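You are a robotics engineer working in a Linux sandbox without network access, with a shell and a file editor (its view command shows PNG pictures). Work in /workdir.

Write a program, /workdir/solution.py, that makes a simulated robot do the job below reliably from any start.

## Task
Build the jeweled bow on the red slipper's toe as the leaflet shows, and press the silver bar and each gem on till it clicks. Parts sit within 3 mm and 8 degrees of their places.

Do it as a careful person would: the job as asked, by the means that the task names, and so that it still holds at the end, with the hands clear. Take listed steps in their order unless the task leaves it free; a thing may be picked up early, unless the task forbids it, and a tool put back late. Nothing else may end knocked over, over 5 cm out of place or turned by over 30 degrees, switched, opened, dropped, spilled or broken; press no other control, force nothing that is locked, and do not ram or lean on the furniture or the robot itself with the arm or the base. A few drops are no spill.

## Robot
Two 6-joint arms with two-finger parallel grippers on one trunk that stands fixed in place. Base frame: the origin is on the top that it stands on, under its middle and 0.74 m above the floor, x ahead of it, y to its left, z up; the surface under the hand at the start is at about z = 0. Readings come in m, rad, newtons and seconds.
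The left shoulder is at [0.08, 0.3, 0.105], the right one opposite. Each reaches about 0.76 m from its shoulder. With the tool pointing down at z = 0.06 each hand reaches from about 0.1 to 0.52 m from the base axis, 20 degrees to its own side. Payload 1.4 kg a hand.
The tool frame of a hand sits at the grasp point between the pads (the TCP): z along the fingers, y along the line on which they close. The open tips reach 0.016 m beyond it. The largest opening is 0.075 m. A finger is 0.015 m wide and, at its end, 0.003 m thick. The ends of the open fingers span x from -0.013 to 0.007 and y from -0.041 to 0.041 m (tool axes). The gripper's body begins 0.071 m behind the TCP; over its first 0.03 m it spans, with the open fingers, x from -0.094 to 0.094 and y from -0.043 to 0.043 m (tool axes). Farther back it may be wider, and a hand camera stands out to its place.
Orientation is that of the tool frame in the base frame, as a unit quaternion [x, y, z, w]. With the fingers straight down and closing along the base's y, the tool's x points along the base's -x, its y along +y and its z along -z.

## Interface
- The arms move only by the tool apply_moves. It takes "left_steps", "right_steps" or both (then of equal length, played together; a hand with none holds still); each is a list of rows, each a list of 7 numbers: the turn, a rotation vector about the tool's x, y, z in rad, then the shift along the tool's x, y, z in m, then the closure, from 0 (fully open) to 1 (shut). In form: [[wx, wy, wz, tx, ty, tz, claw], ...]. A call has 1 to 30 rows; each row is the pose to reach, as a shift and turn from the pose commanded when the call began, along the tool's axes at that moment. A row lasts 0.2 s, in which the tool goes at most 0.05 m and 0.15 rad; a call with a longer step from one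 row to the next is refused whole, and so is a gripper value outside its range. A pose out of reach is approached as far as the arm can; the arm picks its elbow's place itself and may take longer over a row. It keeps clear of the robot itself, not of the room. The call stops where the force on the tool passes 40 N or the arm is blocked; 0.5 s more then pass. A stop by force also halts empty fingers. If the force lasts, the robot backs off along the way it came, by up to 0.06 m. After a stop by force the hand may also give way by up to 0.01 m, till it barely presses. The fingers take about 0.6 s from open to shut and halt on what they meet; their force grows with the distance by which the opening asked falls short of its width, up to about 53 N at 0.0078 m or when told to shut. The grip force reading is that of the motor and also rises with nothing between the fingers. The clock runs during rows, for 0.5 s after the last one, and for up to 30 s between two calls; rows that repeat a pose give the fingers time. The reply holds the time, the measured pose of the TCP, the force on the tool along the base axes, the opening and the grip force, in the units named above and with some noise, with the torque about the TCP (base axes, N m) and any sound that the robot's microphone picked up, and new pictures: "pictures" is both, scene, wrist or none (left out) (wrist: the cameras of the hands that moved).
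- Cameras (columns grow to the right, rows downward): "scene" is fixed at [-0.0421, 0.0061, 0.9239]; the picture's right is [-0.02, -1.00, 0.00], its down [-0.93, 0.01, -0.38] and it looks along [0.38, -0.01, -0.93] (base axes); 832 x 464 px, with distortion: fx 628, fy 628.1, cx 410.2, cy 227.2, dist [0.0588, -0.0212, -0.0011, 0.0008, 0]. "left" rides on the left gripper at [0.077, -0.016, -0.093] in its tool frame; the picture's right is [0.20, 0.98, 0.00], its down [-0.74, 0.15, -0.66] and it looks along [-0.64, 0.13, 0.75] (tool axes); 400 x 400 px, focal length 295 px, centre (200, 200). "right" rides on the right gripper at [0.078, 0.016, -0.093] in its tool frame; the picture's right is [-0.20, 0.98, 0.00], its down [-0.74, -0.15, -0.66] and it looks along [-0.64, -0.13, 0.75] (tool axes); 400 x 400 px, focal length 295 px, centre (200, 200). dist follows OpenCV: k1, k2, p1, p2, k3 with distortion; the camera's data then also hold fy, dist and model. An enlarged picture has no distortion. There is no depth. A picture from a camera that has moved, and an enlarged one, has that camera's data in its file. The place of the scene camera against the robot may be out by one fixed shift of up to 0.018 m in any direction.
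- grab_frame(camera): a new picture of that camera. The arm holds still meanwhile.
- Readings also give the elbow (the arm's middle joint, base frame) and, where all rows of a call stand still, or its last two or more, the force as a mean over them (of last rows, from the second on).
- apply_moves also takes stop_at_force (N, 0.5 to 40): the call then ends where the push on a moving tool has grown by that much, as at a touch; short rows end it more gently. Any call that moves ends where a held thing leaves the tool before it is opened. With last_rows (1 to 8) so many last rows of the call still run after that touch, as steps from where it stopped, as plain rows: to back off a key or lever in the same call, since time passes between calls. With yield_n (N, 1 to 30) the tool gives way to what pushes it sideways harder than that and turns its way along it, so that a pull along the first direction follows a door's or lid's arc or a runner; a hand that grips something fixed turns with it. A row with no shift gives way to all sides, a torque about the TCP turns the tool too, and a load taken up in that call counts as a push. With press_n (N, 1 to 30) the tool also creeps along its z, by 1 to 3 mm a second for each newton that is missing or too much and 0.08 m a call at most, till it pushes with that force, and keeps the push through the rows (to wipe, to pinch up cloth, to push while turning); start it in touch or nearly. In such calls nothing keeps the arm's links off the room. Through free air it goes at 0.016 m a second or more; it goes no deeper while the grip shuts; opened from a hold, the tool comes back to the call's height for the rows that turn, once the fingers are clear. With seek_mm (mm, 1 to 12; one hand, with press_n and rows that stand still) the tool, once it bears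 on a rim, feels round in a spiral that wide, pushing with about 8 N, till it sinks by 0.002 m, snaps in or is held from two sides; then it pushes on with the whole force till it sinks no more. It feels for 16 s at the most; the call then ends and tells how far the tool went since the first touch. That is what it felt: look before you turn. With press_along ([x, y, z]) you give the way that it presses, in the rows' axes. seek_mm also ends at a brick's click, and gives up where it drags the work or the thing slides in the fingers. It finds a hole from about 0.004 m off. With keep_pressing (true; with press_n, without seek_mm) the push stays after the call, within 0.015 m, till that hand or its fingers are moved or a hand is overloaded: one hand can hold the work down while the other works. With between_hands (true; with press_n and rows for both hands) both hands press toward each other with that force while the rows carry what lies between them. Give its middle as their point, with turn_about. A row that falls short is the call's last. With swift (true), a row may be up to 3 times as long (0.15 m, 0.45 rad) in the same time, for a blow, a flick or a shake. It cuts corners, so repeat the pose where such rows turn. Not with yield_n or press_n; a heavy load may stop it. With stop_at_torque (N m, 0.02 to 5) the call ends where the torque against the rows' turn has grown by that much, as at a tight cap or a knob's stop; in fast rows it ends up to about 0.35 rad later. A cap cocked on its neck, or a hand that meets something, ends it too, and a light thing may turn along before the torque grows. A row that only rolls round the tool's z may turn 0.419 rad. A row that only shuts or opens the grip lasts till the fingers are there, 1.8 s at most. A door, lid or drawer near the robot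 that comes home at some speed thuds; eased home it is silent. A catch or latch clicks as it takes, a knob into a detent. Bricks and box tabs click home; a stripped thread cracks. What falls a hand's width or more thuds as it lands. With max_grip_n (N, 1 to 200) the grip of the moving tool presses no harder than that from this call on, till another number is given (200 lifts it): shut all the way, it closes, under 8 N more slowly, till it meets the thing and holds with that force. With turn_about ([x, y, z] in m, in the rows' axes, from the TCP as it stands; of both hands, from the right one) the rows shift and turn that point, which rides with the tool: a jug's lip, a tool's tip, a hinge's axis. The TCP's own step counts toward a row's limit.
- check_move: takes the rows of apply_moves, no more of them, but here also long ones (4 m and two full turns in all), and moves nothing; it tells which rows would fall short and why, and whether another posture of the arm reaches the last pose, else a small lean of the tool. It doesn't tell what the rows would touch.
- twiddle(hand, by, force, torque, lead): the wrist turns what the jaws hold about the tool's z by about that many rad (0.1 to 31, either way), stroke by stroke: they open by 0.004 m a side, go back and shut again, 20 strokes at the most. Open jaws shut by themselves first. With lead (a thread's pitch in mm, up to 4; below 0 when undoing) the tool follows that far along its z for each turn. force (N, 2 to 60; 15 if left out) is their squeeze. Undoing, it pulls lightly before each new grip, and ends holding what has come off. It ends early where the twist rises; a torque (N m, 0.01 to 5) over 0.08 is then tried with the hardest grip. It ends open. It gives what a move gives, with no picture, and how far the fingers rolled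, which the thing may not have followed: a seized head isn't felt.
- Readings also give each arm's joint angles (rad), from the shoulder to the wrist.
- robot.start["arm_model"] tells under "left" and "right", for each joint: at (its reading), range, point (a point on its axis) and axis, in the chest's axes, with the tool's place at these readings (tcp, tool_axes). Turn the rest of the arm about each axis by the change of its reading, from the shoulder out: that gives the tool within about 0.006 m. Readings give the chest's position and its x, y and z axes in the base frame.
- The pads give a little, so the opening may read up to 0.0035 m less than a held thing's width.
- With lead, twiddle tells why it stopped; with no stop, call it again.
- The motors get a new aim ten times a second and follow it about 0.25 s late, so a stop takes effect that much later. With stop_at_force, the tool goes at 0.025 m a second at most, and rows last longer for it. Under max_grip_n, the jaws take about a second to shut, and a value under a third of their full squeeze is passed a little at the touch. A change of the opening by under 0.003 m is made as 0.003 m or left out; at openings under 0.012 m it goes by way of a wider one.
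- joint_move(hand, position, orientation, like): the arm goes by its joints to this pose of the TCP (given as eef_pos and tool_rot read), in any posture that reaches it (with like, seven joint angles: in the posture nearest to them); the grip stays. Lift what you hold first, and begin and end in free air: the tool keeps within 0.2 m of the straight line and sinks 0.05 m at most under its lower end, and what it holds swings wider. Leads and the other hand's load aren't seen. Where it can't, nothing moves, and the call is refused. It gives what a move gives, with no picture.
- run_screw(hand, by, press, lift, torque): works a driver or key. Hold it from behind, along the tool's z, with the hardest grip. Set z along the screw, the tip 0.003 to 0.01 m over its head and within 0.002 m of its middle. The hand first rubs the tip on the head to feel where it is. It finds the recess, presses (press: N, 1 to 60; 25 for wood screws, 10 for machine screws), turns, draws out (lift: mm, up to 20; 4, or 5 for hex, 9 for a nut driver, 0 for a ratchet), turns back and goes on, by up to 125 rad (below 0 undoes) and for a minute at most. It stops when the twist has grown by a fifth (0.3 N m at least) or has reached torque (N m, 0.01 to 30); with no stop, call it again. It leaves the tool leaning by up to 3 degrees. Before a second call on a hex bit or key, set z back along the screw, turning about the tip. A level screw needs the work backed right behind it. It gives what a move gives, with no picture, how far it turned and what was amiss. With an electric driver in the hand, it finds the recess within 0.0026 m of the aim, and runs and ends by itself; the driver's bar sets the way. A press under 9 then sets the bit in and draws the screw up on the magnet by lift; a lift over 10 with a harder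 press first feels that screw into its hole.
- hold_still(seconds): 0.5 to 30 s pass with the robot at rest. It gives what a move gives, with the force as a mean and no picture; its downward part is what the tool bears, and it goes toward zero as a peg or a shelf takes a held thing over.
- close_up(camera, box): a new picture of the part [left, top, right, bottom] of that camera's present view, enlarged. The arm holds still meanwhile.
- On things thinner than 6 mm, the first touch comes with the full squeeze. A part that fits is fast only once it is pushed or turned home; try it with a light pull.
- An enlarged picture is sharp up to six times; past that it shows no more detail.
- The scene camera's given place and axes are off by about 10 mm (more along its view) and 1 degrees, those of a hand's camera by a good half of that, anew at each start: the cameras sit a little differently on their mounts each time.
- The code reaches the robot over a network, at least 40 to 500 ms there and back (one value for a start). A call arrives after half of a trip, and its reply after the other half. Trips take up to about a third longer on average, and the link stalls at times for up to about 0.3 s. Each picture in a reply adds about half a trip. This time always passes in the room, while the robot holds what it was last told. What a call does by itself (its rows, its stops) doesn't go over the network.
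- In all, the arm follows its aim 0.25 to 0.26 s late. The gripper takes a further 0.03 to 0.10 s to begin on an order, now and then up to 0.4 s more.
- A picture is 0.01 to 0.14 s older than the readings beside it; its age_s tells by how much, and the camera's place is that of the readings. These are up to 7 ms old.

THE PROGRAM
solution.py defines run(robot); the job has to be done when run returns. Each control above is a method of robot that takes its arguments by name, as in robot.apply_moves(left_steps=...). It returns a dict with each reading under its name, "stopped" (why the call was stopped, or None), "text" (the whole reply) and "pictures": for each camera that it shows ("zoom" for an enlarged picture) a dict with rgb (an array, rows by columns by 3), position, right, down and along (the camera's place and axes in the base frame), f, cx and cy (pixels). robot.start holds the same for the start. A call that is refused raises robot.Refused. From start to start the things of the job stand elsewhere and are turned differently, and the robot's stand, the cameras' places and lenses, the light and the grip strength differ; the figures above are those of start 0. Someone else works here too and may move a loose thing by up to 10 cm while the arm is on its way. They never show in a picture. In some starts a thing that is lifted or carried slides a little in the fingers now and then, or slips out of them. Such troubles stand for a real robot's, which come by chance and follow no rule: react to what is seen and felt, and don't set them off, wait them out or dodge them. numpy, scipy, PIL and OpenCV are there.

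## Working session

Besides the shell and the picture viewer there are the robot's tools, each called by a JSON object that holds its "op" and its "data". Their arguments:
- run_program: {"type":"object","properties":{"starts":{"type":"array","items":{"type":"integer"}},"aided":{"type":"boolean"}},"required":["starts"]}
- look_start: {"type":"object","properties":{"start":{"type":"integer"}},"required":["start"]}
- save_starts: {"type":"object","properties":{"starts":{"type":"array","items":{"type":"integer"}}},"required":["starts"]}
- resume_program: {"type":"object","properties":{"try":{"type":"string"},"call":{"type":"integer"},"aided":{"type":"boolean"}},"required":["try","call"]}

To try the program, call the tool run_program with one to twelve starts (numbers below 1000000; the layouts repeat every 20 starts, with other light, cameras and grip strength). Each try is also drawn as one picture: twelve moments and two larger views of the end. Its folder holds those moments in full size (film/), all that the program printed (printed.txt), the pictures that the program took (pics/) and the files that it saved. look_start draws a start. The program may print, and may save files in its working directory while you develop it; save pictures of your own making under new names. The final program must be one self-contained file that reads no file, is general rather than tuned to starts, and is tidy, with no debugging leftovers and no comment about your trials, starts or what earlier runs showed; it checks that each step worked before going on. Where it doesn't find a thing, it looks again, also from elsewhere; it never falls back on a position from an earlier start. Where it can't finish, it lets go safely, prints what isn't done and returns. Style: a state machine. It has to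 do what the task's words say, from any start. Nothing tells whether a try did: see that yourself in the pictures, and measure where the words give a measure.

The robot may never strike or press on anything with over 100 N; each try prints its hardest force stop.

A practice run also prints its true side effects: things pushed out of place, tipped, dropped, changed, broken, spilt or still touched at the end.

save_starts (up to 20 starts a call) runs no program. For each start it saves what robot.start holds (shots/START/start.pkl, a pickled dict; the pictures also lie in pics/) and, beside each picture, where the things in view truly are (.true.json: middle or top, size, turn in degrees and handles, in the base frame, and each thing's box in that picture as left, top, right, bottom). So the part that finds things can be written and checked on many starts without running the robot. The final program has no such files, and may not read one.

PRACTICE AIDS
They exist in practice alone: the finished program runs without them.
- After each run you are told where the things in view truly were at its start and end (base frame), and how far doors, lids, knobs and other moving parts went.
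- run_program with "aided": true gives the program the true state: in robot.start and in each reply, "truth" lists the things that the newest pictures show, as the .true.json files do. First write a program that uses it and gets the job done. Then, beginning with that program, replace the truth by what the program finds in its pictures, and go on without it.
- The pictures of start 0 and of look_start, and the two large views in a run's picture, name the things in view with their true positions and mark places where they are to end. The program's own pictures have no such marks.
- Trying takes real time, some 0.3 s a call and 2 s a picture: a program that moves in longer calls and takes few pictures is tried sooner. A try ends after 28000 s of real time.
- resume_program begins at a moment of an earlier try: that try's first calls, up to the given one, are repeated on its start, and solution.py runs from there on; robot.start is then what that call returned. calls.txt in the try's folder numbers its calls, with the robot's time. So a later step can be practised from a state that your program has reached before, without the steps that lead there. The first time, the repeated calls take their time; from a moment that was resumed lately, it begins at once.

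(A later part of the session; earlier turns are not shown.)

```bash
cd /workdir && cat src/g_arm.py
```

```text
# ---------------------------------------------------------------- one arm

def edge_points(shape, spacing):
    """Points along a shape's edges."""
    points = [np.linspace(a, b, int(np.linalg.norm(b - a) / spacing) + 2) for a, b in shape.ends]
    points = np.vstack(points)
    return points[np.unique(np.round(points / (0.7 * spacing)), axis=0, return_index=True)[1]]


def finger_points():
    """Points that fill the outline of the finger on the side of +y."""
    points = []
    for z in (16, 14, 12, 10, 8, 6, 1, -5, -12, -22, -34, -45, -53):
        a, b, inner, outer = (np.interp(-z, -FINGER_CUTS[:, 0], c) for c in FINGER_CUTS.T[1:])
        points.append(grid(np.linspace(a, b, 4 if z > 8 else 6), [inner, outer], [z]))
    return np.vstack(points) * MM


FINGER_POINTS = finger_points()
FINGER_MARGIN = np.interp(FINGER_POINTS[:, 2], [-0.02, 0.004], [0.003, 0])
PALM_POINTS = grid(np.linspace(-92, 8, 6), np.linspace(-40, 40, 4), [-60, -95]) * MM
OPENING = 0.075
TIP = 0.016
HOVER = 0.03

# What makes the true tool differ from the readings: the stand (6), the joints' zeros (6), their
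# sag under the hand's weight (6) and their play (6), the tool's seat (6), and a rest (6) that
# holds only near one posture.
ERROR_MEAN = np.r_[np.zeros(12), 0, 0.02, 0.02, 0.2, 0.05, 0, np.array([2.7, 0.6, 0.2, 0.5, 1, 1.1]) * MM,
                   np.zeros(12)]
ERROR_SIZE = np.r_[0.015, 0.015, 0.025, 0.015, 0.015, 0.006, [0.025] * 6, 1e-6, 0.04, 0.04, 0.1, 0.1, 0.05,
                   np.array([1.2, 0.6, 0.6, 0.8, 1, 1]) * MM, [0.006] * 3, [0.0015] * 3,
                   [0.002] * 3, [0.0005] * 3]
DEAD_BAND = np.array([6, 12, 14, 12, 8, 10]) * MM
SHIVER = np.array([15, 21, 21, 24, 24, 21]) * MM
STIFFNESS = np.array([80, 80, 80, 10, 10, 10])
TOUCH = 3.5


class Arm:
    """Moves one hand by true poses in the board's frame; it learns its own errors from its camera."""

    def __init__(self, robot, side, world):
        self.robot, self.side, self.world = robot, side, world
        self.chain = Chain(robot.start, side)
        self.unlearn()
        self.slack = np.zeros(6)
        self.read(robot.start)
        self.aim, self.opening = self.reading, OPENING
        self.posture = self.q
        self.mount = inv(self.reading) @ View(robot.start["pictures"][side]).pose
        self.white = np.ones(3)
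        self.held = self.grip = self.other = self.sound = None
        self.ready = False
        inward = unit((self.foot() - self.pose()[:3, 3]) * [1, 1, 0])
        self.rest = self.raised(shifted(self.pose(), 0.09 * inward), 0.19)[0]

    # ----- readings and the true pose

    def read(self, reply):
        get = lambda key: reply[f"{self.side}_{key}"]
        self.reading = frame(Rotation.from_quat(get("tool_rot")).as_matrix(), get("eef_pos"))
        self.q = self.chain.inverse(self.reading)
        self.width = get("width")

    def clicked(self):
        """Whether the last sound was that of a part going home."""
        return self.sound in ("snap", "click")

    def stand(self):
        about = frame(None, self.chain.base)
        return self.world.base @ about @ step(self.errors[:6]) @ inv(about)

    def foot(self):
        return carry(self.stand(), self.chain.base)

    def sag(self, q):
        return -self.chain.jacobian(q, carry(self.chain.forward(q), [-0.04, 0, -0.13]))[5]

    def bend(self, q):
        e = self.errors
        return e[6:12] + e[12:18] * self.sag(q) - e[18:24] * self.slack

    def seat(self):
        return step(self.errors[24:30] + self.errors[30:])

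    def pose(self, q=None):
        q = self.q if q is None else q
        return self.stand() @ self.chain.forward(q + self.bend(q)) @ self.seat()

    def camera(self):
        return self.pose() @ self.mount

    def joints(self, T):
        """The readings at which the tool truly is at T; for a stack of poses, roughly."""
        true = self.chain.inverse(inv(self.stand()) @ T @ inv(self.seat()))
        q = true - self.bend(self.q)
        return true - self.bend(q) if q.ndim == 1 and np.isfinite(q).all() else q

    def room(self, q, spare=0.3):
        """How far the nearest joint is from its stop, with some to spare at the elbow; negative out of reach."""
        room = np.minimum(q - self.chain.range[:, 0], self.chain.range[:, 1] - q)
        room[..., 2] -= spare
        return np.nan_to_num(room.min(-1), nan=-1.0)

    def sensitivity(self):
        """How the errors move the camera, in its own axes."""
        flange = self.chain.forward(self.q) @ self.mount
        J = np.kron(np.eye(2), flange[:3, :3].T) @ self.chain.jacobian(self.q, flange[:3, 3])
        tool = adjoint(inv(self.mount))
        stand = adjoint(inv(flange) @ frame(None, self.chain.base))
        return np.hstack([stand, J, J * self.sag(self.q), -J * self.slack, tool, tool])

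    def unlearn(self):
        self.errors, self.doubt = ERROR_MEAN.copy(), np.diag(ERROR_SIZE ** 2)
        self.doubt[[3, 4], [3, 4]] += self.world.doubt ** 2

    def forget(self):
        """Lets the part of the errors fade that holds only near the last posture."""
        keep = np.r_[np.ones(30), np.full(6, np.exp(-np.abs(self.q - self.posture).sum() / 0.8 - 0.05))]
        self.errors *= keep
        self.doubt = self.doubt * np.outer(keep, keep) + np.diag((1 - keep ** 2) * ERROR_SIZE ** 2)
        self.posture = self.q

    def learn(self, camera, information):
        """Takes in a measured pose of the camera."""
        H = self.sensitivity()
        floor = np.diag(np.r_[[0.001] * 3, [0.0002] * 3] ** 2)
        S = H @ self.doubt @ H.T + floor
        gain = self.doubt @ H.T @ np.linalg.solve(np.eye(6) + information @ S, information)
        before = self.errors
        for _ in range(2):
            self.errors = before + gain @ (unstep(inv(self.camera()) @ camera) + H @ (self.errors - before))
        self.doubt = self.doubt - gain @ H @ self.doubt
        self.doubt = (self.doubt + self.doubt.T) / 2

    # ----- the arm's own bulk

    def balls(self, q, T, opening, without=()):
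        """Balls that fill the hand at T, what it holds, the wrist and the forearm."""
        finger = FINGER_POINTS + [0, opening / 2, 0]
        lens = carry(self.mount, [0, 0, -0.012])
        groups = [(finger, FINGER_MARGIN), (finger * [1, -1, 1], FINGER_MARGIN), (PALM_POINTS, 0.006), ([lens], 0.022),
                  (np.linspace(lens, [-0.02, 0, -0.125], 5), 0.01), ([[-0.044, 0, -0.13]], 0.04)]
        if self.held and self.held not in without:
            groups.append((carry(self.grip, edge_points(self.held.shape, 0.006)), 0))
        groups = [(carry(T, X), r) for X, r in groups]
        axis, point = self.chain.axes(q)
        wrist = carry(self.chain.forward(q), self.chain.wrist)
        links = np.vstack([wrist + 0.06 * axis[4], np.linspace(point[3], point[2], 6)])
        groups.append((carry(T @ inv(self.chain.forward(q)), links), 0.042))
        return np.vstack([X for X, _ in groups]), np.concatenate([np.broadcast_to(r, len(X)) for X, r in groups])

    def trunk(self, q):
        """Balls that fill the foot and the upper arm."""
        point = self.chain.axes(q)[1]
        return carry(self.stand(), np.vstack([np.linspace(self.chain.base * [1, 1, 0], point[1], 4),
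                                              np.linspace(point[1], point[2], 8)]))

    def clearance(self, path, opening=None, without=()):
        """How near the arm comes to anything in each of these postures, with the other one at rest."""
        opening = self.width if opening is None else opening
        sets = [self.balls(q, self.pose(q), opening, without) for q in path]
        X, radius = np.array([s[0] for s in sets]), sets[0][1]
        gaps = self.world.clearance(X, radius, without)
        other = self.other.balls(self.other.rest, self.other.pose(self.other.rest), OPENING)[0]
        post = carry(self.world.base, np.linspace([0, 0, 0], [-0.06, 0, 0.4], 8))
        fixed = np.vstack([other[::7], other[-15:], self.other.trunk(self.other.rest), post])
        for k, q in enumerate(path):
            own = np.linalg.norm(X[k, :-6, None] - self.trunk(q), axis=2).min(1) - radius[:-6] - 0.043
            near = np.linalg.norm(X[k, :, None] - fixed, axis=2).min(1) - radius - 0.06
            gaps[k] = min(gaps[k], own.min(), near.min())
        return gaps

    # ----- moving

    def play(self, path, opening=None, **options):
        """Sends postures as rows. Returns the last reply."""
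        self.opening = self.opening if opening is None else opening
        claw = float(np.clip(1 - self.opening / OPENING, 0, 1))
        for first in range(0, len(path), 30):
            some, before = path[first:first + 30], self.q
            poses = [self.chain.forward(q) for q in some]
            rows = [[*map(float, unstep(inv(self.aim) @ T)), claw] for T in poses]
            wanted = {k: v for k, v in options.items() if k != "pictures" or first + 30 >= len(path)}
            reply = self.robot.apply_moves(**{f"{self.side}_steps": rows}, **wanted)
            self.read(reply)
            self.sound = [self.sound, *re.findall("snap|click|pop", str(reply.get("heard")))][-1]
            self.aim = self.reading if reply["stopped"] else poses[-1]
            for q, band in [(q, DEAD_BAND) for q in some if not reply["stopped"]] + [(self.q, 0)]:
                moved = np.clip(before, q - band, q + band) - before
                self.slack = np.clip(self.slack + moved * (np.abs(moved) > 0.0015) / 0.002, -1, 1)
                before = before + moved
            if reply["stopped"]:
                break
        return reply

    def sweep(self, corners, pace=1.0):
        """Rows through these postures, easing in and out at each."""
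        path = []
        for a, b in zip(corners, corners[1:]):
            poses = [self.chain.forward(q) for q in np.linspace(a, b, 4)]
            length, turn = np.sum([apart(A, B) for A, B in zip(poses, poses[1:])], 0)
            rows = int(max(length / 0.028, turn / 0.085, np.abs(b - a).max() / 0.085) / pace) + 2
            path += [a + (b - a) * (1 - np.cos(np.pi * k / rows)) / 2 for k in range(1, rows + 1)]
        return path

    def aimed(self):
        return self.chain.inverse(self.aim)

    def raised(self, T, height):
        """A posture above T, leaning outward as far as the wrist needs."""
        T = lifted(T, max(height - T[2, 3], 0))
        across = np.cross(unit((T[:3, 3] - self.foot()) * [1, 1, 0]), UP)
        q = self.joints(np.array([frame(rot(across * a) @ T[:3, :3], T[:3, 3]) for a in np.arange(0, 1, 0.08)]))
        good = np.flatnonzero(self.room(q) > 0.03)
        return [q[good[0]]] if len(good) else []

    def route(self, goal, opening):
        """Postures on a way to the goal that keeps clear of everything; at worst the hand goes to
        its place of rest and rolls there."""
        start, ends = self.q, (self.pose(), self.pose(goal))
        need = min(0.014, 0.8 * self.clearance([start, goal], opening).min() - 0.0006)
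        ways = [[]]
        outward = [(T[:3, 3] - self.foot()) * [1, 1, 0] for T in ends]
        handy = [shifted(T, max(0.75 * np.linalg.norm(d), 0.23) * unit(d) - d) for T, d in zip(ends, outward)]
        for height in (0.09, 0.125, 0.16, 0.2):
            up, over = (self.raised(T, height) for T in ends)
            back, near = (self.raised(T, height) for T in handy)
            ways += [up, over, up + over, back + over, up + near, back + near, up + back + near + over]
        home = [np.r_[self.rest[:5], q[5]] for q in (start, goal)]
        ways += [self.raised(ends[0], height) + home + self.raised(ends[1], height) for height in (0.125, 0.2)]
        best = None
        for way in ways:
            corners = [start] + way + [goal]
            gap = 1.0
            for a, b in zip(corners, corners[1:]):
                steps = int(max(apart(self.chain.forward(a), self.chain.forward(b))[0] / 0.02,
                                np.abs(b - a).max() / 0.15)) + 3
                gap = min(gap, self.clearance(np.linspace(a, b, steps), opening).min())
                if best and gap < best[0]:
                    break
            if best is None or gap > best[0]:
                best = gap, corners
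            if gap >= need:
                break
        if best[0] < min(need, 0.003):
            raise Trouble(f"the {self.side} arm has no free way")
        return best[1]

    def reach(self, T):
        q = self.joints(T)
        if self.room(q, 0.1) < 0:
            raise Trouble(f"the {self.side} arm cannot reach there")
        return q

    def allowed(self, T):
        """Whether the robot lets the hand go straight to T without meeting its own body."""
        row = [*map(float, unstep(inv(self.aim) @ self.chain.forward(self.reach(T)))), 0.5]
        return "body" not in self.robot.check_move(**{f"{self.side}_steps": [row]})["text"]

    def go(self, path, opening=None, **options):
        reply = self.play(list(path), opening, **options)
        if reply["stopped"]:
            raise Trouble(f"the {self.side} arm was stopped: {reply['stopped']}")
        return reply

    def travel(self, T, opening=None, **options):
        """Goes to T by a free way. A nearly stretched arm needs more time to arrive."""
        goal = self.reach(T)
        corners = self.route(goal, max(self.width, opening or 0))
        reply = self.go(self.sweep([self.aimed()] + corners[1:]) + [goal], opening, **options)
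        lagging = apart(self.aim, self.reading)[0] > 0.009
        return self.go([goal] * 4, **options) if lagging else reply

    def park(self):
        if np.abs(self.q - self.rest).max() > 0.15:
            self.travel(self.pose(self.rest))

    def straight(self, T, pace, hold):
        """Postures on the straight line to T, at about `pace` metres a row."""
        A, B = self.aim, self.chain.forward(self.reach(T))
        length, turn = apart(A, B)
        rows = int(max(length / pace, turn / 0.04)) + 1
        shares = (1 - np.cos(np.pi * np.minimum(np.arange(1, rows + hold + 1) / rows, 1))) / 2
        path = self.chain.inverse(np.array([between(A, B, s) for s in shares]))
        if not np.isfinite(path).all():
            raise Trouble(f"the {self.side} arm cannot reach there")
        return self.within(path)

    def within(self, path):
        return np.clip(path, self.chain.range[:, 0] + 0.004, self.chain.range[:, 1] - 0.004)

    def line(self, T, pace=0.008, opening=None, **options):
        return self.go(self.straight(T, pace, 1), opening, **options)

    def withdraw(self):
        """Backs away from what is near: straight up, unless another way is freer."""
        T, best = self.pose(), (-np.inf, None)
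        for way in unit([UP, -T[:3, 2]] + [(*c, h) for h in (1.5, 0.5) for c in COMPASS[::4]]):
            path = self.joints(np.array([shifted(T, way * HOVER * s) for s in (0.15, 0.35, 0.65, 1)]))
            if self.room(path, 0.15).min() > 0:
                merit = np.minimum(self.clearance(path), 0.002).mean() + 0.002 * way[2]
                best = max(best, (merit, shifted(T, way * HOVER)), key=lambda item: item[0])
        if best[1] is not None:
            self.line(best[1], 0.005)

    def get_clear(self):
        if self.clearance([self.q])[0] < 0.008:
            self.withdraw()

    def shivering(self, path, fade=9):
        """Adds a shiver that dies away, which frees the joints from their friction and centres
        their play. It is signed so as to move the fingertips least."""
        shivers = grid(*[(1, -1)] * 6) * SHIVER
        J = self.chain.jacobian(self.q, carry(self.reading, [0, 0, TIP]))[3:]
        shiver = shivers[np.linalg.norm(shivers @ J.T, axis=1).argmin()]
        left = np.arange(len(path))[::-1]
        return self.within(path + np.outer((-1.0) ** left * np.minimum(left / fade, 1), shiver))

    def settle(self, T, pace=0.005, touching=False, **options):
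        """Goes straight to T and comes to rest there exactly."""
        self.slack = np.zeros(6)
        reply = self.go(self.shivering(self.straight(T, pace, 9)), **options)
        self.slack = np.zeros(6)
        if not touching:
            miss = apart(self.aim, self.reading)[0] ** 2
            self.aim = between(self.aim, self.reading, miss / (miss + 0.0012 ** 2))
        return reply

    def set_fingers(self, opening):
        return self.go([self.aimed()] * 2, opening)

    def bearing(self, q, X, force):
        """The posture to aim at so that the tool's point X, resting at q, pushes with that force."""
        J = self.chain.jacobian(q, carry(self.chain.forward(q), X))[3:]
        return q + J.T @ (force @ self.stand()[:3, :3]) / STIFFNESS

    def feel(self, T, X):
        """Rubs once in a small circle about the pose T while the tool's point X bears down lightly."""
        circle = [(0.0007 * np.cos(a), 0.0007 * np.sin(a), 0) for a in np.linspace(0, 2 * np.pi, 9)]
        path = [self.bearing(self.reach(shifted(T, d)), X, -TOUCH * min(k / 3, 1) * UP)
                for k, d in enumerate(circle, 1)]
        self.go(self.shivering(path + path[-1:] * 2, 3))
        self.slack = np.zeros(6)

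    def press(self, X, way, pushes):
        """Pushes with the tool's point X, harder step by step, till there is a click; then eases off."""
        touch = self.q
        for force in pushes:
            if self.clicked():
                break
            a, b = self.aimed(), self.bearing(self.q, X, force * way)
            if self.play(list(self.shivering([a + (b - a) * min(k / 4, 1) for k in range(1, 8)])))["stopped"]:
                break
        eased = self.joints(lifted(self.pose(touch), -0.002)) if self.clicked() else touch
        self.go(self.sweep([self.aimed(), eased], 0.7))

    # ----- seeing

    def view_of(self, picture):
        view = View(picture)
        view.set_white(self.white)
        return view

    def hand(self):
        """The hand and what it holds, in the camera's frame."""
        parts = hand_parts(self.width) + ([(self.held.shape, self.grip)] if self.held else [])
        return [(shape, inv(self.mount) @ T) for shape, T in parts]

    def around(self, without=()):
        """All that the camera should see, in its frame."""
        T = inv(self.camera())
        return [(shape, T @ P) for shape, P in self.world.scene(without)] + self.hand()

    def close_up(self, view, X, margin=1.25):
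        """An enlarged picture of these points of the camera's frame."""
        uv = np.clip(view.project(X), 0, view.size)
        side = int(np.clip(margin * np.ptp(uv, axis=0).max(), 67, view.size.min()))
        corner = np.clip((uv.min(0) + uv.max(0) - side) / 2, 0, view.size - side).astype(int)
        box = [int(v) for v in (*corner, *(corner + side))]
        return self.view_of(self.robot.close_up(camera=self.side, box=box)["pictures"]["zoom"])

    def find_fingers(self):
        """Measures where the camera truly sits, from the fingers at two openings."""
        prior = spread(0.6, 6)
        for k, opening in enumerate((OPENING, 0.025)):
            picture = self.play([self.aimed()] * 4, opening, pictures="wrist")["pictures"][self.side]
            view = View(picture)
            if k == 0:
                self.mount = inv(self.reading) @ view.pose
            fit = measure(view, inv(self.mount), prior, hand_parts(self.width))
            if fit.share < 0.5:
                raise Trouble(f"the {self.side} camera does not show its fingers")
            self.mount = inv(fit.T)
            prior = np.linalg.cholesky(np.linalg.inv(np.linalg.inv(prior @ prior.T) + fit.information / 2))

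    def look(self, reply=None, without=()):
        """Takes a picture and corrects the arm's errors by the board's and slipper's outlines."""
        reply = reply or self.robot.grab_frame(camera=self.side)
        view = self.view_of(reply["pictures"][self.side])
        self.forget()
        camera, H = self.camera(), self.sensitivity()
        prior = adjoint(camera) @ np.linalg.cholesky(H @ self.doubt @ H.T)
        fit = follow_board(view, inv(camera), 1.3 * prior, self.world.scene(without), self.hand())
        view.located = fit.share > (0.6 if self.ready else 0.7) and fit.points >= 30
        if view.located:
            back, self.white = adjoint(inv(fit.T)), view.white
            self.learn(inv(fit.T), back.T @ fit.information @ back)
        return view
```

```bash
cd /workdir && cat src/a_base.py src/f_world.py; sed -n 1,60p src/c_shapes.py | head -0; cat dev/hook.py
```

```text
"""Builds the jeweled bow on the slipper's toe: the ribbon, the large bow, the small bow, the silver
bar and the five gems, in the leaflet's order.

All poses are measured by fitting the outlines of known shapes to pictures. The work board is the
common frame, and each arm corrects its own readings by what its camera shows of it. A part is taken
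(and turned upright first, if need be), aligned over its seat in one view, felt into place and pressed
till it clicks. `Job`, at the end, is the state machine.
"""

import re
from functools import lru_cache

import cv2
import numpy as np
from scipy.spatial import ConvexHull
from scipy.spatial.distance import cdist
from scipy.spatial.transform import Rotation

MM = 1e-3
DEG = np.pi / 180
UP = np.array([0.0, 0.0, 1.0])
COMPASS = np.array([(np.cos(a), np.sin(a)) for a in np.arange(0, 360, 10) * DEG])


# ---------------------------------------------------------------- rigid motions

def unit(v):
    v = np.asarray(v, float)
    return v / np.maximum(np.linalg.norm(v, axis=-1, keepdims=True), 1e-12)


def wrap(a, period=2 * np.pi):
    return (a + period / 2) % period - period / 2


def rot(v):
    return Rotation.from_rotvec(np.array(v, float)).as_matrix()


def rotvec(R):
    return Rotation.from_matrix(R).as_rotvec()


def frame(R=None, p=(0, 0, 0)):
    T = np.eye(4)
    if R is not None:
        T[:3, :3] = R
    T[:3, 3] = p
    return T


def frames(R, p):
    T = np.tile(np.eye(4), (len(R), 1, 1))
    T[:, :3, :3], T[:, :3, 3] = R, p
    return T


def flat(x, y, z=0.0, yaw=0.0):
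    return frame(rot([0, 0, yaw]), (x, y, z))


def inv(T):
    return frame(T[:3, :3].T, -T[:3, :3].T @ T[:3, 3])


def carry(T, X):
    return np.asarray(X) @ T[:3, :3].T + T[:3, 3]


def shifted(T, d):
    T = T.copy()
    T[..., :3, 3] += d
    return T


def lifted(T, height):
    return shifted(T, np.multiply.outer(height, UP))


def step(x):
    """The motion with rotation vector x[:3] and shift x[3:]."""
    return frame(rot(x[:3]), x[3:])


def unstep(T):
    return np.r_[rotvec(T[:3, :3]), T[:3, 3]]


def adjoint(T):
    """Takes a small step in the axes of T into the axes in which T is given."""
    A = np.kron(np.eye(2), T[:3, :3])
    A[3:, :3] = np.cross(T[:3, 3], T[:3, :3].T).T
    return A


def between(A, B, s):
    R = A[:3, :3] @ rot(s * rotvec(A[:3, :3].T @ B[:3, :3]))
    return frame(R, A[:3, 3] + s * (B[:3, 3] - A[:3, 3]))


def apart(A, B):
    """Distance and angle between two poses."""
    x = unstep(inv(A) @ B)
    return np.linalg.norm(x[3:]), np.linalg.norm(x[:3])


def grid(*axes):
    """Every combination of the values on these axes, one in a row."""
    return np.stack(np.meshgrid(*axes, indexing="ij"), -1).reshape(-1, len(axes))


def yaw_of(T):
    return np.arctan2(T[1, 0], T[0, 0])


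def tilt_of(T):
    return np.arccos(np.clip(T[2, 2], -1, 1))


# ---------------------------------------------------------------- what is where

class Trouble(Exception):
    """A step did not work as it should."""


class Kind:
    """A sort of part: its shape, colour and area from above, in how many turns it fits its seat, how far
    it goes down once it has met its pins or socket, and the forces to try if it has to click there."""

    def __init__(self, name, shape, paint, area, turns, depth, pushes=()):
        self.name, self.shape, self.paint, self.area = name, shape, paint, area * MM ** 2
        self.turns, self.depth, self.pushes, self.clicks = turns, depth * MM, pushes, bool(pushes)
        self.gem = name.endswith("gem")
        self.symmetries = np.array([flat(0, 0, 0, 2 * np.pi * k / turns) for k in range(turns)])


RIBBON = Kind("ribbon", ribbon_shape(), "blue", 2100, 1, 22)
LARGE_BOW = Kind("large bow", bow_shape(13, 60, 29, 7, "red"), "red", 4500, 2, 17)
SMALL_BOW = Kind("small bow", bow_shape(12, 50, 20, 6, "gold"), "gold", 2900, 2, 10)
BAR = Kind("silver bar", bar_shape(), "silver", 1800, 2, 4, (12, 19, 26, 33))
RED_GEM = Kind("red gem", square_gem_shape(), "red", 208, 4, 2.5, (12, 19, 26))
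GREEN_GEM = Kind("green gem", round_gem_shape(7, "green"), "green", 182, 12, 2.5, (12, 19, 26))
BLUE_GEM = Kind("blue gem", round_gem_shape(6.5, "blue"), "blue", 169, 12, 2.5, (12, 19, 26))

# The leaflet's steps: the part, and its seat across and above the slipper's plate in mm.
STEPS = [(RIBBON, 0, 0), (LARGE_BOW, 0, 5), (SMALL_BOW, 0, 12), (BAR, 0, 18), (RED_GEM, 0, 23.5),
         (GREEN_GEM, 19.4, 23.5), (GREEN_GEM, -19.4, 23.5), (BLUE_GEM, 37.2, 23.5), (BLUE_GEM, -37.2, 23.5)]


class Thing:
    """A part. T is its pose in the board's frame, or None while it is held or lost. `sure` tells
    whether that pose was measured from near by, `plain` whether beyond doubt, and `level` whether it
    lies flat on what bears it; `sights` were taken of it there, and `tried` are the hands' poses that
    were to take it."""

    def __init__(self, kind, T=None):
        self.kind, self.shape, self.seated, self.tried = kind, kind.shape, False, []
        self.guess(T)
        self.level = True

    def middle(self):
        return carry(self.T, self.shape.middle)

    def guess(self, T):
        self.T, self.sure, self.plain, self.level, self.sights = T, False, False, False, []


class World:
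    """Everything but the robot, in the board's frame: x toward the heel, z up from the table.
    It begins with the kit as its holders lay it out. `base` is where the robot stands, and `doubt`
    how far off that may be."""

    def __init__(self):
        self.base, self.doubt = np.eye(4), 0.0
        self.plate = flat(-0.062, 0, 0.062)
        self.leaflet = flat(0.15, 0)
        self.things = [Thing(RIBBON, flat(-0.045, 0.125, 0.02)), Thing(LARGE_BOW, flat(0.065, 0.19, 0.02)),
                       Thing(SMALL_BOW, flat(0.075, -0.19, 0.02)), Thing(BAR, flat(-0.05, 0.22, 0.02, np.pi / 2))]
        self.things += [Thing(kind) for kind, _, _ in STEPS if kind.gem]

    def fixed(self):
        return [(BOARD, np.eye(4)), (TABLE, np.eye(4))]

    def stack(self, without=()):
        seated = [(t.shape, t.T) for t in self.things if t.seated and t not in without]
        return [(SLIPPER, self.plate), (INSOLE, self.plate)] + seated

    def loose(self, without=()):
        return [(t.shape, t.T) for t in self.things if t.T is not None and not t.seated and t not in without]

    def scene(self, without=()):
        return self.fixed() + self.stack(without) + self.loose(without) + [(LEAFLET, self.leaflet)]

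    def move_stack(self, plate):
        for thing in self.things:
            if thing.seated:
                thing.T = plate @ inv(self.plate) @ thing.T
        self.plate = plate

    def seat(self, step_number):
        _, across, above = STEPS[step_number]
        return self.plate @ flat(0, across * MM, above * MM)

    def clearance(self, X, radius, without=()):
        """How near the balls at X (any number of sets of them) come to anything."""
        scene = self.scene(without) + [(LEAFLET, self.leaflet @ flat(0, y)) for y in (-0.18, 0.18)]
        gaps = np.min([shape.distance(carry(inv(T), X.reshape(-1, 3))) for shape, T in scene], 0)
        return (gaps.reshape(X.shape[:-1]) - radius).min(-1)

    def floor(self, X, below=0.1, scene=None):
        """The height of the table, the board or else of these things at these points, looking down
        from the height `below`."""
        eyes = np.atleast_2d(X) * [1, 1, 0] + UP * below
        drops = [shape.cast(carry(inv(T), eyes), -T[2:3, :3])[0] for shape, T in scene or self.fixed()]
        return below - np.min(drops, 0)

    def in_slipper(self, thing):
        """Whether this is a gem that lies on the insole."""
        return thing.kind.gem and INSOLE.distance(carry(inv(self.plate), [thing.middle()]))[0] < 0.0075

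    def support(self, thing):
        """The height at which a flat part would lie if it were level, and whether it would stay so."""
        X = grid(*[np.arange(-0.06, 0.061, 0.002)] * 2, [0.0048])
        X = carry(thing.T, X[thing.shape.distance(X) < 0])
        heights = self.floor(X, X[:, 2].max() + 0.015, self.scene([thing]))
        reach = (X[heights > heights.max() - 0.0005] - X.mean(0))[:, :2] @ COMPASS.T
        return heights.max(), reach.max(0).min() > 0.002

# ---- dev hooks
import pickle, time, sys, traceback
from PIL import Image
np.set_printoptions(precision=2,suppress=True,linewidth=200)
LOG=[]; COUNT=[0]; OUT=open('trace.txt','w'); JOB=[None]; TRUTH={}; NCALL=[0]; NOW=[0]; NPIC=[0]
def say(*a):
    print(*a,file=OUT,flush=True)
def pose(x,y,z,yaw=0,lean=0,roll=0):
    return flat(x,y,z,yaw*DEG)@frame(DOWN)@step([roll*DEG,lean*DEG,0,0,0,0])
def vec(T):
    x=unstep(T); return np.r_[x[3:]*1e3,x[:3]/DEG]
def dv(A,B):
    return np.r_[(A[:3,3]-B[:3,3])*1e3,rotvec(A[:3,:3]@B[:3,:3].T)/DEG]
def save():
    pickle.dump(LOG,open('log.pkl','wb')); pickle.dump(MEAS,open('meas.pkl','wb')); pickle.dump(SIGHTS,open('sights.pkl','wb'))
def overlay(fit,tag):
    ims=[]
    for l in LINE[-1:]:
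        l.miss=np.sum(l.n*(l.edge-l.jacobian(LAST[3])[0]),1); l.good=l.found&(np.abs(l.miss)<1.5)
        im=cv2.resize(np.clip(l.view.rgb,0,255).astype(np.uint8),None,fx=1.5,fy=1.5,interpolation=cv2.INTER_CUBIC)
        for p,g in zip(l.edge-l.n*l.miss[:,None],l.good): cv2.circle(im,tuple(np.round((p+.5)*1.5-.5).astype(int)),1,(0,255,0) if g else (255,0,255),-1)
        ims.append(im)
    COUNT[0]+=1; keep_measure(tag)
    if not ims: ims=[np.clip(LAST[1][0].rgb,0,255).astype(np.uint8)]
    Image.fromarray(np.hstack(ims)).save('o%03d_%s.jpg'%(COUNT[0],tag),quality=85)
    return COUNT[0]
_measure=measure
LAST=[None]
LINE=[]; _snap=Outline.snap
def snap(self,r): _snap(self,r); LINE[:]=[self]
Outline.snap=snap
_read=Arm.read
def read(self,reply): _read(self,reply); self.force=np.array(reply[self.side+'_wrist_force'])
Arm.read=read
def measure(*a,**k):
    LINE.clear(); f=_measure(*a,**k); LAST[0]=f; LAST[1:]=[a,k,f.T.copy()]; return f
NAMES={id(v):k for k,v in dict(INSOLE=INSOLE,BOARD=BOARD,TABLE=TABLE,SLIPPER=SLIPPER,LEAFLET=LEAFLET,PALM=PALM,F0=FINGERS[0],F1=FINGERS[1],RIBBON=RIBBON.shape,LARGE_BOW=LARGE_BOW.shape,SMALL_BOW=SMALL_BOW.shape,BAR=BAR.shape,RED_GEM=RED_GEM.shape,GREEN_GEM=GREEN_GEM.shape,BLUE_GEM=BLUE_GEM.shape).items()}
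MEAS={}; SIGHTS=[]
def keep_measure(tag):
    a,k,out=LAST[1:]; nm=lambda L:[(NAMES[id(s)],T) for s,T in L]
    MEAS[COUNT[0]]=dict(tag=tag,views=[dict(rgb=v.rgb.astype(np.uint8),f=v.f,centre=v.centre,white=v.white) for v in a[:1]],T=a[1],prior=a[2],parts=nm(a[3]),others=nm(a[4]) if len(a)>4 else [],k=k,out=out,
        cams={x.side:x.camera() for x in JOB[0].arms},things=[(t.T,t.sure,t.seated) for t in JOB[0].world.things],plate=JOB[0].world.plate,leaflet=JOB[0].world.leaflet)
_look=Arm.look
def look(self,*a,**k):
    before=self.pose(); v=_look(self,*a,**k); f=LAST[0]; after=self.pose()
    say('   look o%03d %s %.2f %d'%(overlay(f,'look'),self.side,f.share,f.points),'moved',dv(after,before),'' if v.located else 'NOT LOCATED')
    return v
Arm.look=look
_see_thing=see_thing
_hunt_part=hunt_part; HUNT=[0]
def hunt_part(*a):
    t=time.process_time(); T=_hunt_part(*a); th=a[2]; say('   hunt',len(th.sights),'%.2f'%match(th.sights,T[None])[0],carry(T,th.shape.middle)*1e3,'z',T[:3,2],'%.1fs'%(time.process_time()-t)); return T
_hunt_bar=hunt_bar
def hunt_bar(*a):
    HUNT[0]=1; t=time.process_time(); T=_hunt_bar(*a); HUNT[0]=0; say('   hunt bar',vec(T),'%.1fs'%(time.process_time()-t)); return T
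def see_thing(arm,view,thing,*a,**k):
    f=_see_thing(arm,view,thing,*a,**k)
    if HUNT[0]: return f
    say('   thing o%03d %s %.2f %d'%(overlay(f,'thing'),thing.kind.name,f.share,f.points),'moved',dv(f.T,thing.T),'at',carry(f.T,thing.shape.middle)*1e3,'tilt %.0f yaw %.0f'%(tilt_of(f.T)/DEG,yaw_of(f.T)/DEG)); return f
_see_held=see_held
def see_held(arm,*a,**k):
    f=_see_held(arm,*a,**k); say('   held o%03d %.2f %d'%(overlay(f,'held'),f.share,f.points),'moved',dv(f.T,arm.grip),'at',f.T[:3,3]*1e3); return f
_see_stack=see_stack
def see_stack(arm,*a,**k):
    f=_see_stack(arm,*a,**k); say('   stack o%03d %.2f %d'%(overlay(f,'stack'),f.share,f.points),'plate',vec(f.T)[[0,1,5]]); return f
_gem_pose=gem_pose
def gem_pose(world,gem,sights):
    SIGHTS.append(dict(n=NCALL[0],kind=gem.kind.name,T=gem.T,sights=[(dict(f=s.view.f,centre=s.view.centre,rgb=s.view.rgb.astype(np.uint8),white=s.view.white),s.T,s.reach) for s in sights[-1:]]))
    T,miss,lead=_gem_pose(world,gem,sights); say('   gem_pose',gem.kind.name,len(sights),'mid',carry(T,gem.shape.middle)*1e3,'tilt %.0f'%(tilt_of(T)/DEG),'az %.0f'%(np.arctan2(T[1,2],T[0,2])/DEG),'miss %.2f lead %.2f'%(miss,lead)); return T,miss,lead
_plan_move=plan_move
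def plan_move(world,arms,thing,seat):
    t=time.process_time(); p=_plan_move(world,arms,thing,seat); T=thing.T@p.grasp.T
    say('   plan %s cost %.1f'%(p.arm.side,p.cost),'tool x',T[:3,0],'z',T[:3,2],'open %.0f'%(p.grasp.opening*1e3),'seat x %s'%(seat@p.turn@p.grasp.T)[:3,0] if p.rest is None else 'rest %s tilt %.0f'%(p.rest[:3,3]*1e3,tilt_of(p.rest)/DEG),'%.1fs'%(time.process_time()-t)); return p
def _wrap_move(name):
    f=getattr(Arm,name)
    def g(self,T,*a,**k):
        r=f(self,T,*a,**k); say('   %s #%d %s to'%(name,NCALL[0],self.side[0]),T[:3,3]*1e3,'off',dv(self.pose(),T),'F',self.force,'w %.1f'%(self.width*1e3),r['stopped'] or ''); return r
    setattr(Arm,name,g)
for _n in ('travel','line','settle'): _wrap_move(_n)
_play=Arm.play; PRESSING=[None]
def play(self,*a,**k):
    r=_play(self,*a,**k)
    if PRESSING[0] is not None: say('     push #%d'%NCALL[0],dv(self.pose(),PRESSING[0]),'F',self.force,'w %.1f'%(self.width*1e3),r['stopped'] or '',r.get('heard') or '')
    elif r.get('heard') or r['stopped']: say('   #%d HEARD'%NCALL[0],r.get('heard'),'STOPPED',r['stopped'],'w %.1f'%(self.width*1e3))
    return r
Arm.play=play
_press=Arm.press
def press(self,*a):
    PRESSING[0]=self.pose()
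    try: return _press(self,*a)
    finally: PRESSING[0]=None
Arm.press=press
_feel=Arm.feel
def feel(self,T,X):
    _feel(self,T,X); say('   feel #%d'%NCALL[0],dv(self.pose(),T),'F',self.force)
Arm.feel=feel
_notice=Job.notice
def notice(self,*a,**k):
    before=[t.T is None for t in self.world.things]; _notice(self,*a,**k)
    for t,b in zip(self.world.things,before):
        if b and t.T is not None: say('   noticed',t.kind.name,t.middle()*1e3)
Job.notice=notice
class Spy:
    def __init__(self,robot): self._r=robot; self.start=robot.start; self.Refused=robot.Refused
    def __getattr__(self,name):
        f=getattr(self._r,name)
        def g(**k):
            NCALL[0]+=1
            r=f(**k); e=dict(call=name,args=k,n=NCALL[0],reply={a:b for a,b in r.items() if a!='pictures'})
            J=JOB[0]; NOW[0]=r.get('t',NOW[0]); NPIC[0]+=len(r.get('pictures') or {})
            if J and J.arms: e['aim']={a.side:a.aim for a in J.arms}
            LOG.append(e)
            if r.get('pictures'): e['pictures']={c:dict(p,rgb=cv2.imencode('.png',np.asarray(p['rgb'],np.uint8)[...,::-1],[cv2.IMWRITE_PNG_COMPRESSION,1])[1].tobytes()) for c,p in r['pictures'].items()}
            if 'short' in r.get('text',''): say('   #%d SHORT'%NCALL[0],[l for l in r['text'].split('\n') if 'short' in l])
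            return r
        return g
def _wrap_state(name):
    f=getattr(Job,name)
    def g(self,*a,**k):
        if name not in('choose','advance'): say('%s step %d #%d t %.0f'%(name.upper(),self.step,NCALL[0],NOW[0]))
        try: return f(self,*a,**k)
        except Exception as e:
            say('  !!',repr(e))
            if not isinstance(e,Trouble): say(traceback.format_exc())
            raise
    g.__name__=name
    setattr(Job,name,g)
for _n in 'survey inspect choose search locate think approach pick set_down bring align insert lower press examine retry release check tamp advance review recover finish'.split():
    if hasattr(Job,_n): _wrap_state(_n)
def run(robot):
    J=JOB[0]=Job(Spy(robot)); t0=time.time(); pickle.dump(dict(robot.start),open('start.pkl','wb'))
    try: J.run()
    finally:
        for t in J.world.things: say(t.kind.name,t.seated,None if t.T is None else t.middle()*1e3)
        say('END step',J.step,'calls',NCALL[0],'pics',NPIC[0],'t',NOW[0],'cpu %.0f'%time.process_time(),'real %.0f'%(time.time()-t0)); save()
_shunning=shunning
def shunning(arm,T,*a):
    P=_shunning(arm,T,*a)
    if apart(P,T)[0]>1e-5: say('   shun',dv(P,T)[:3])
    return P
```

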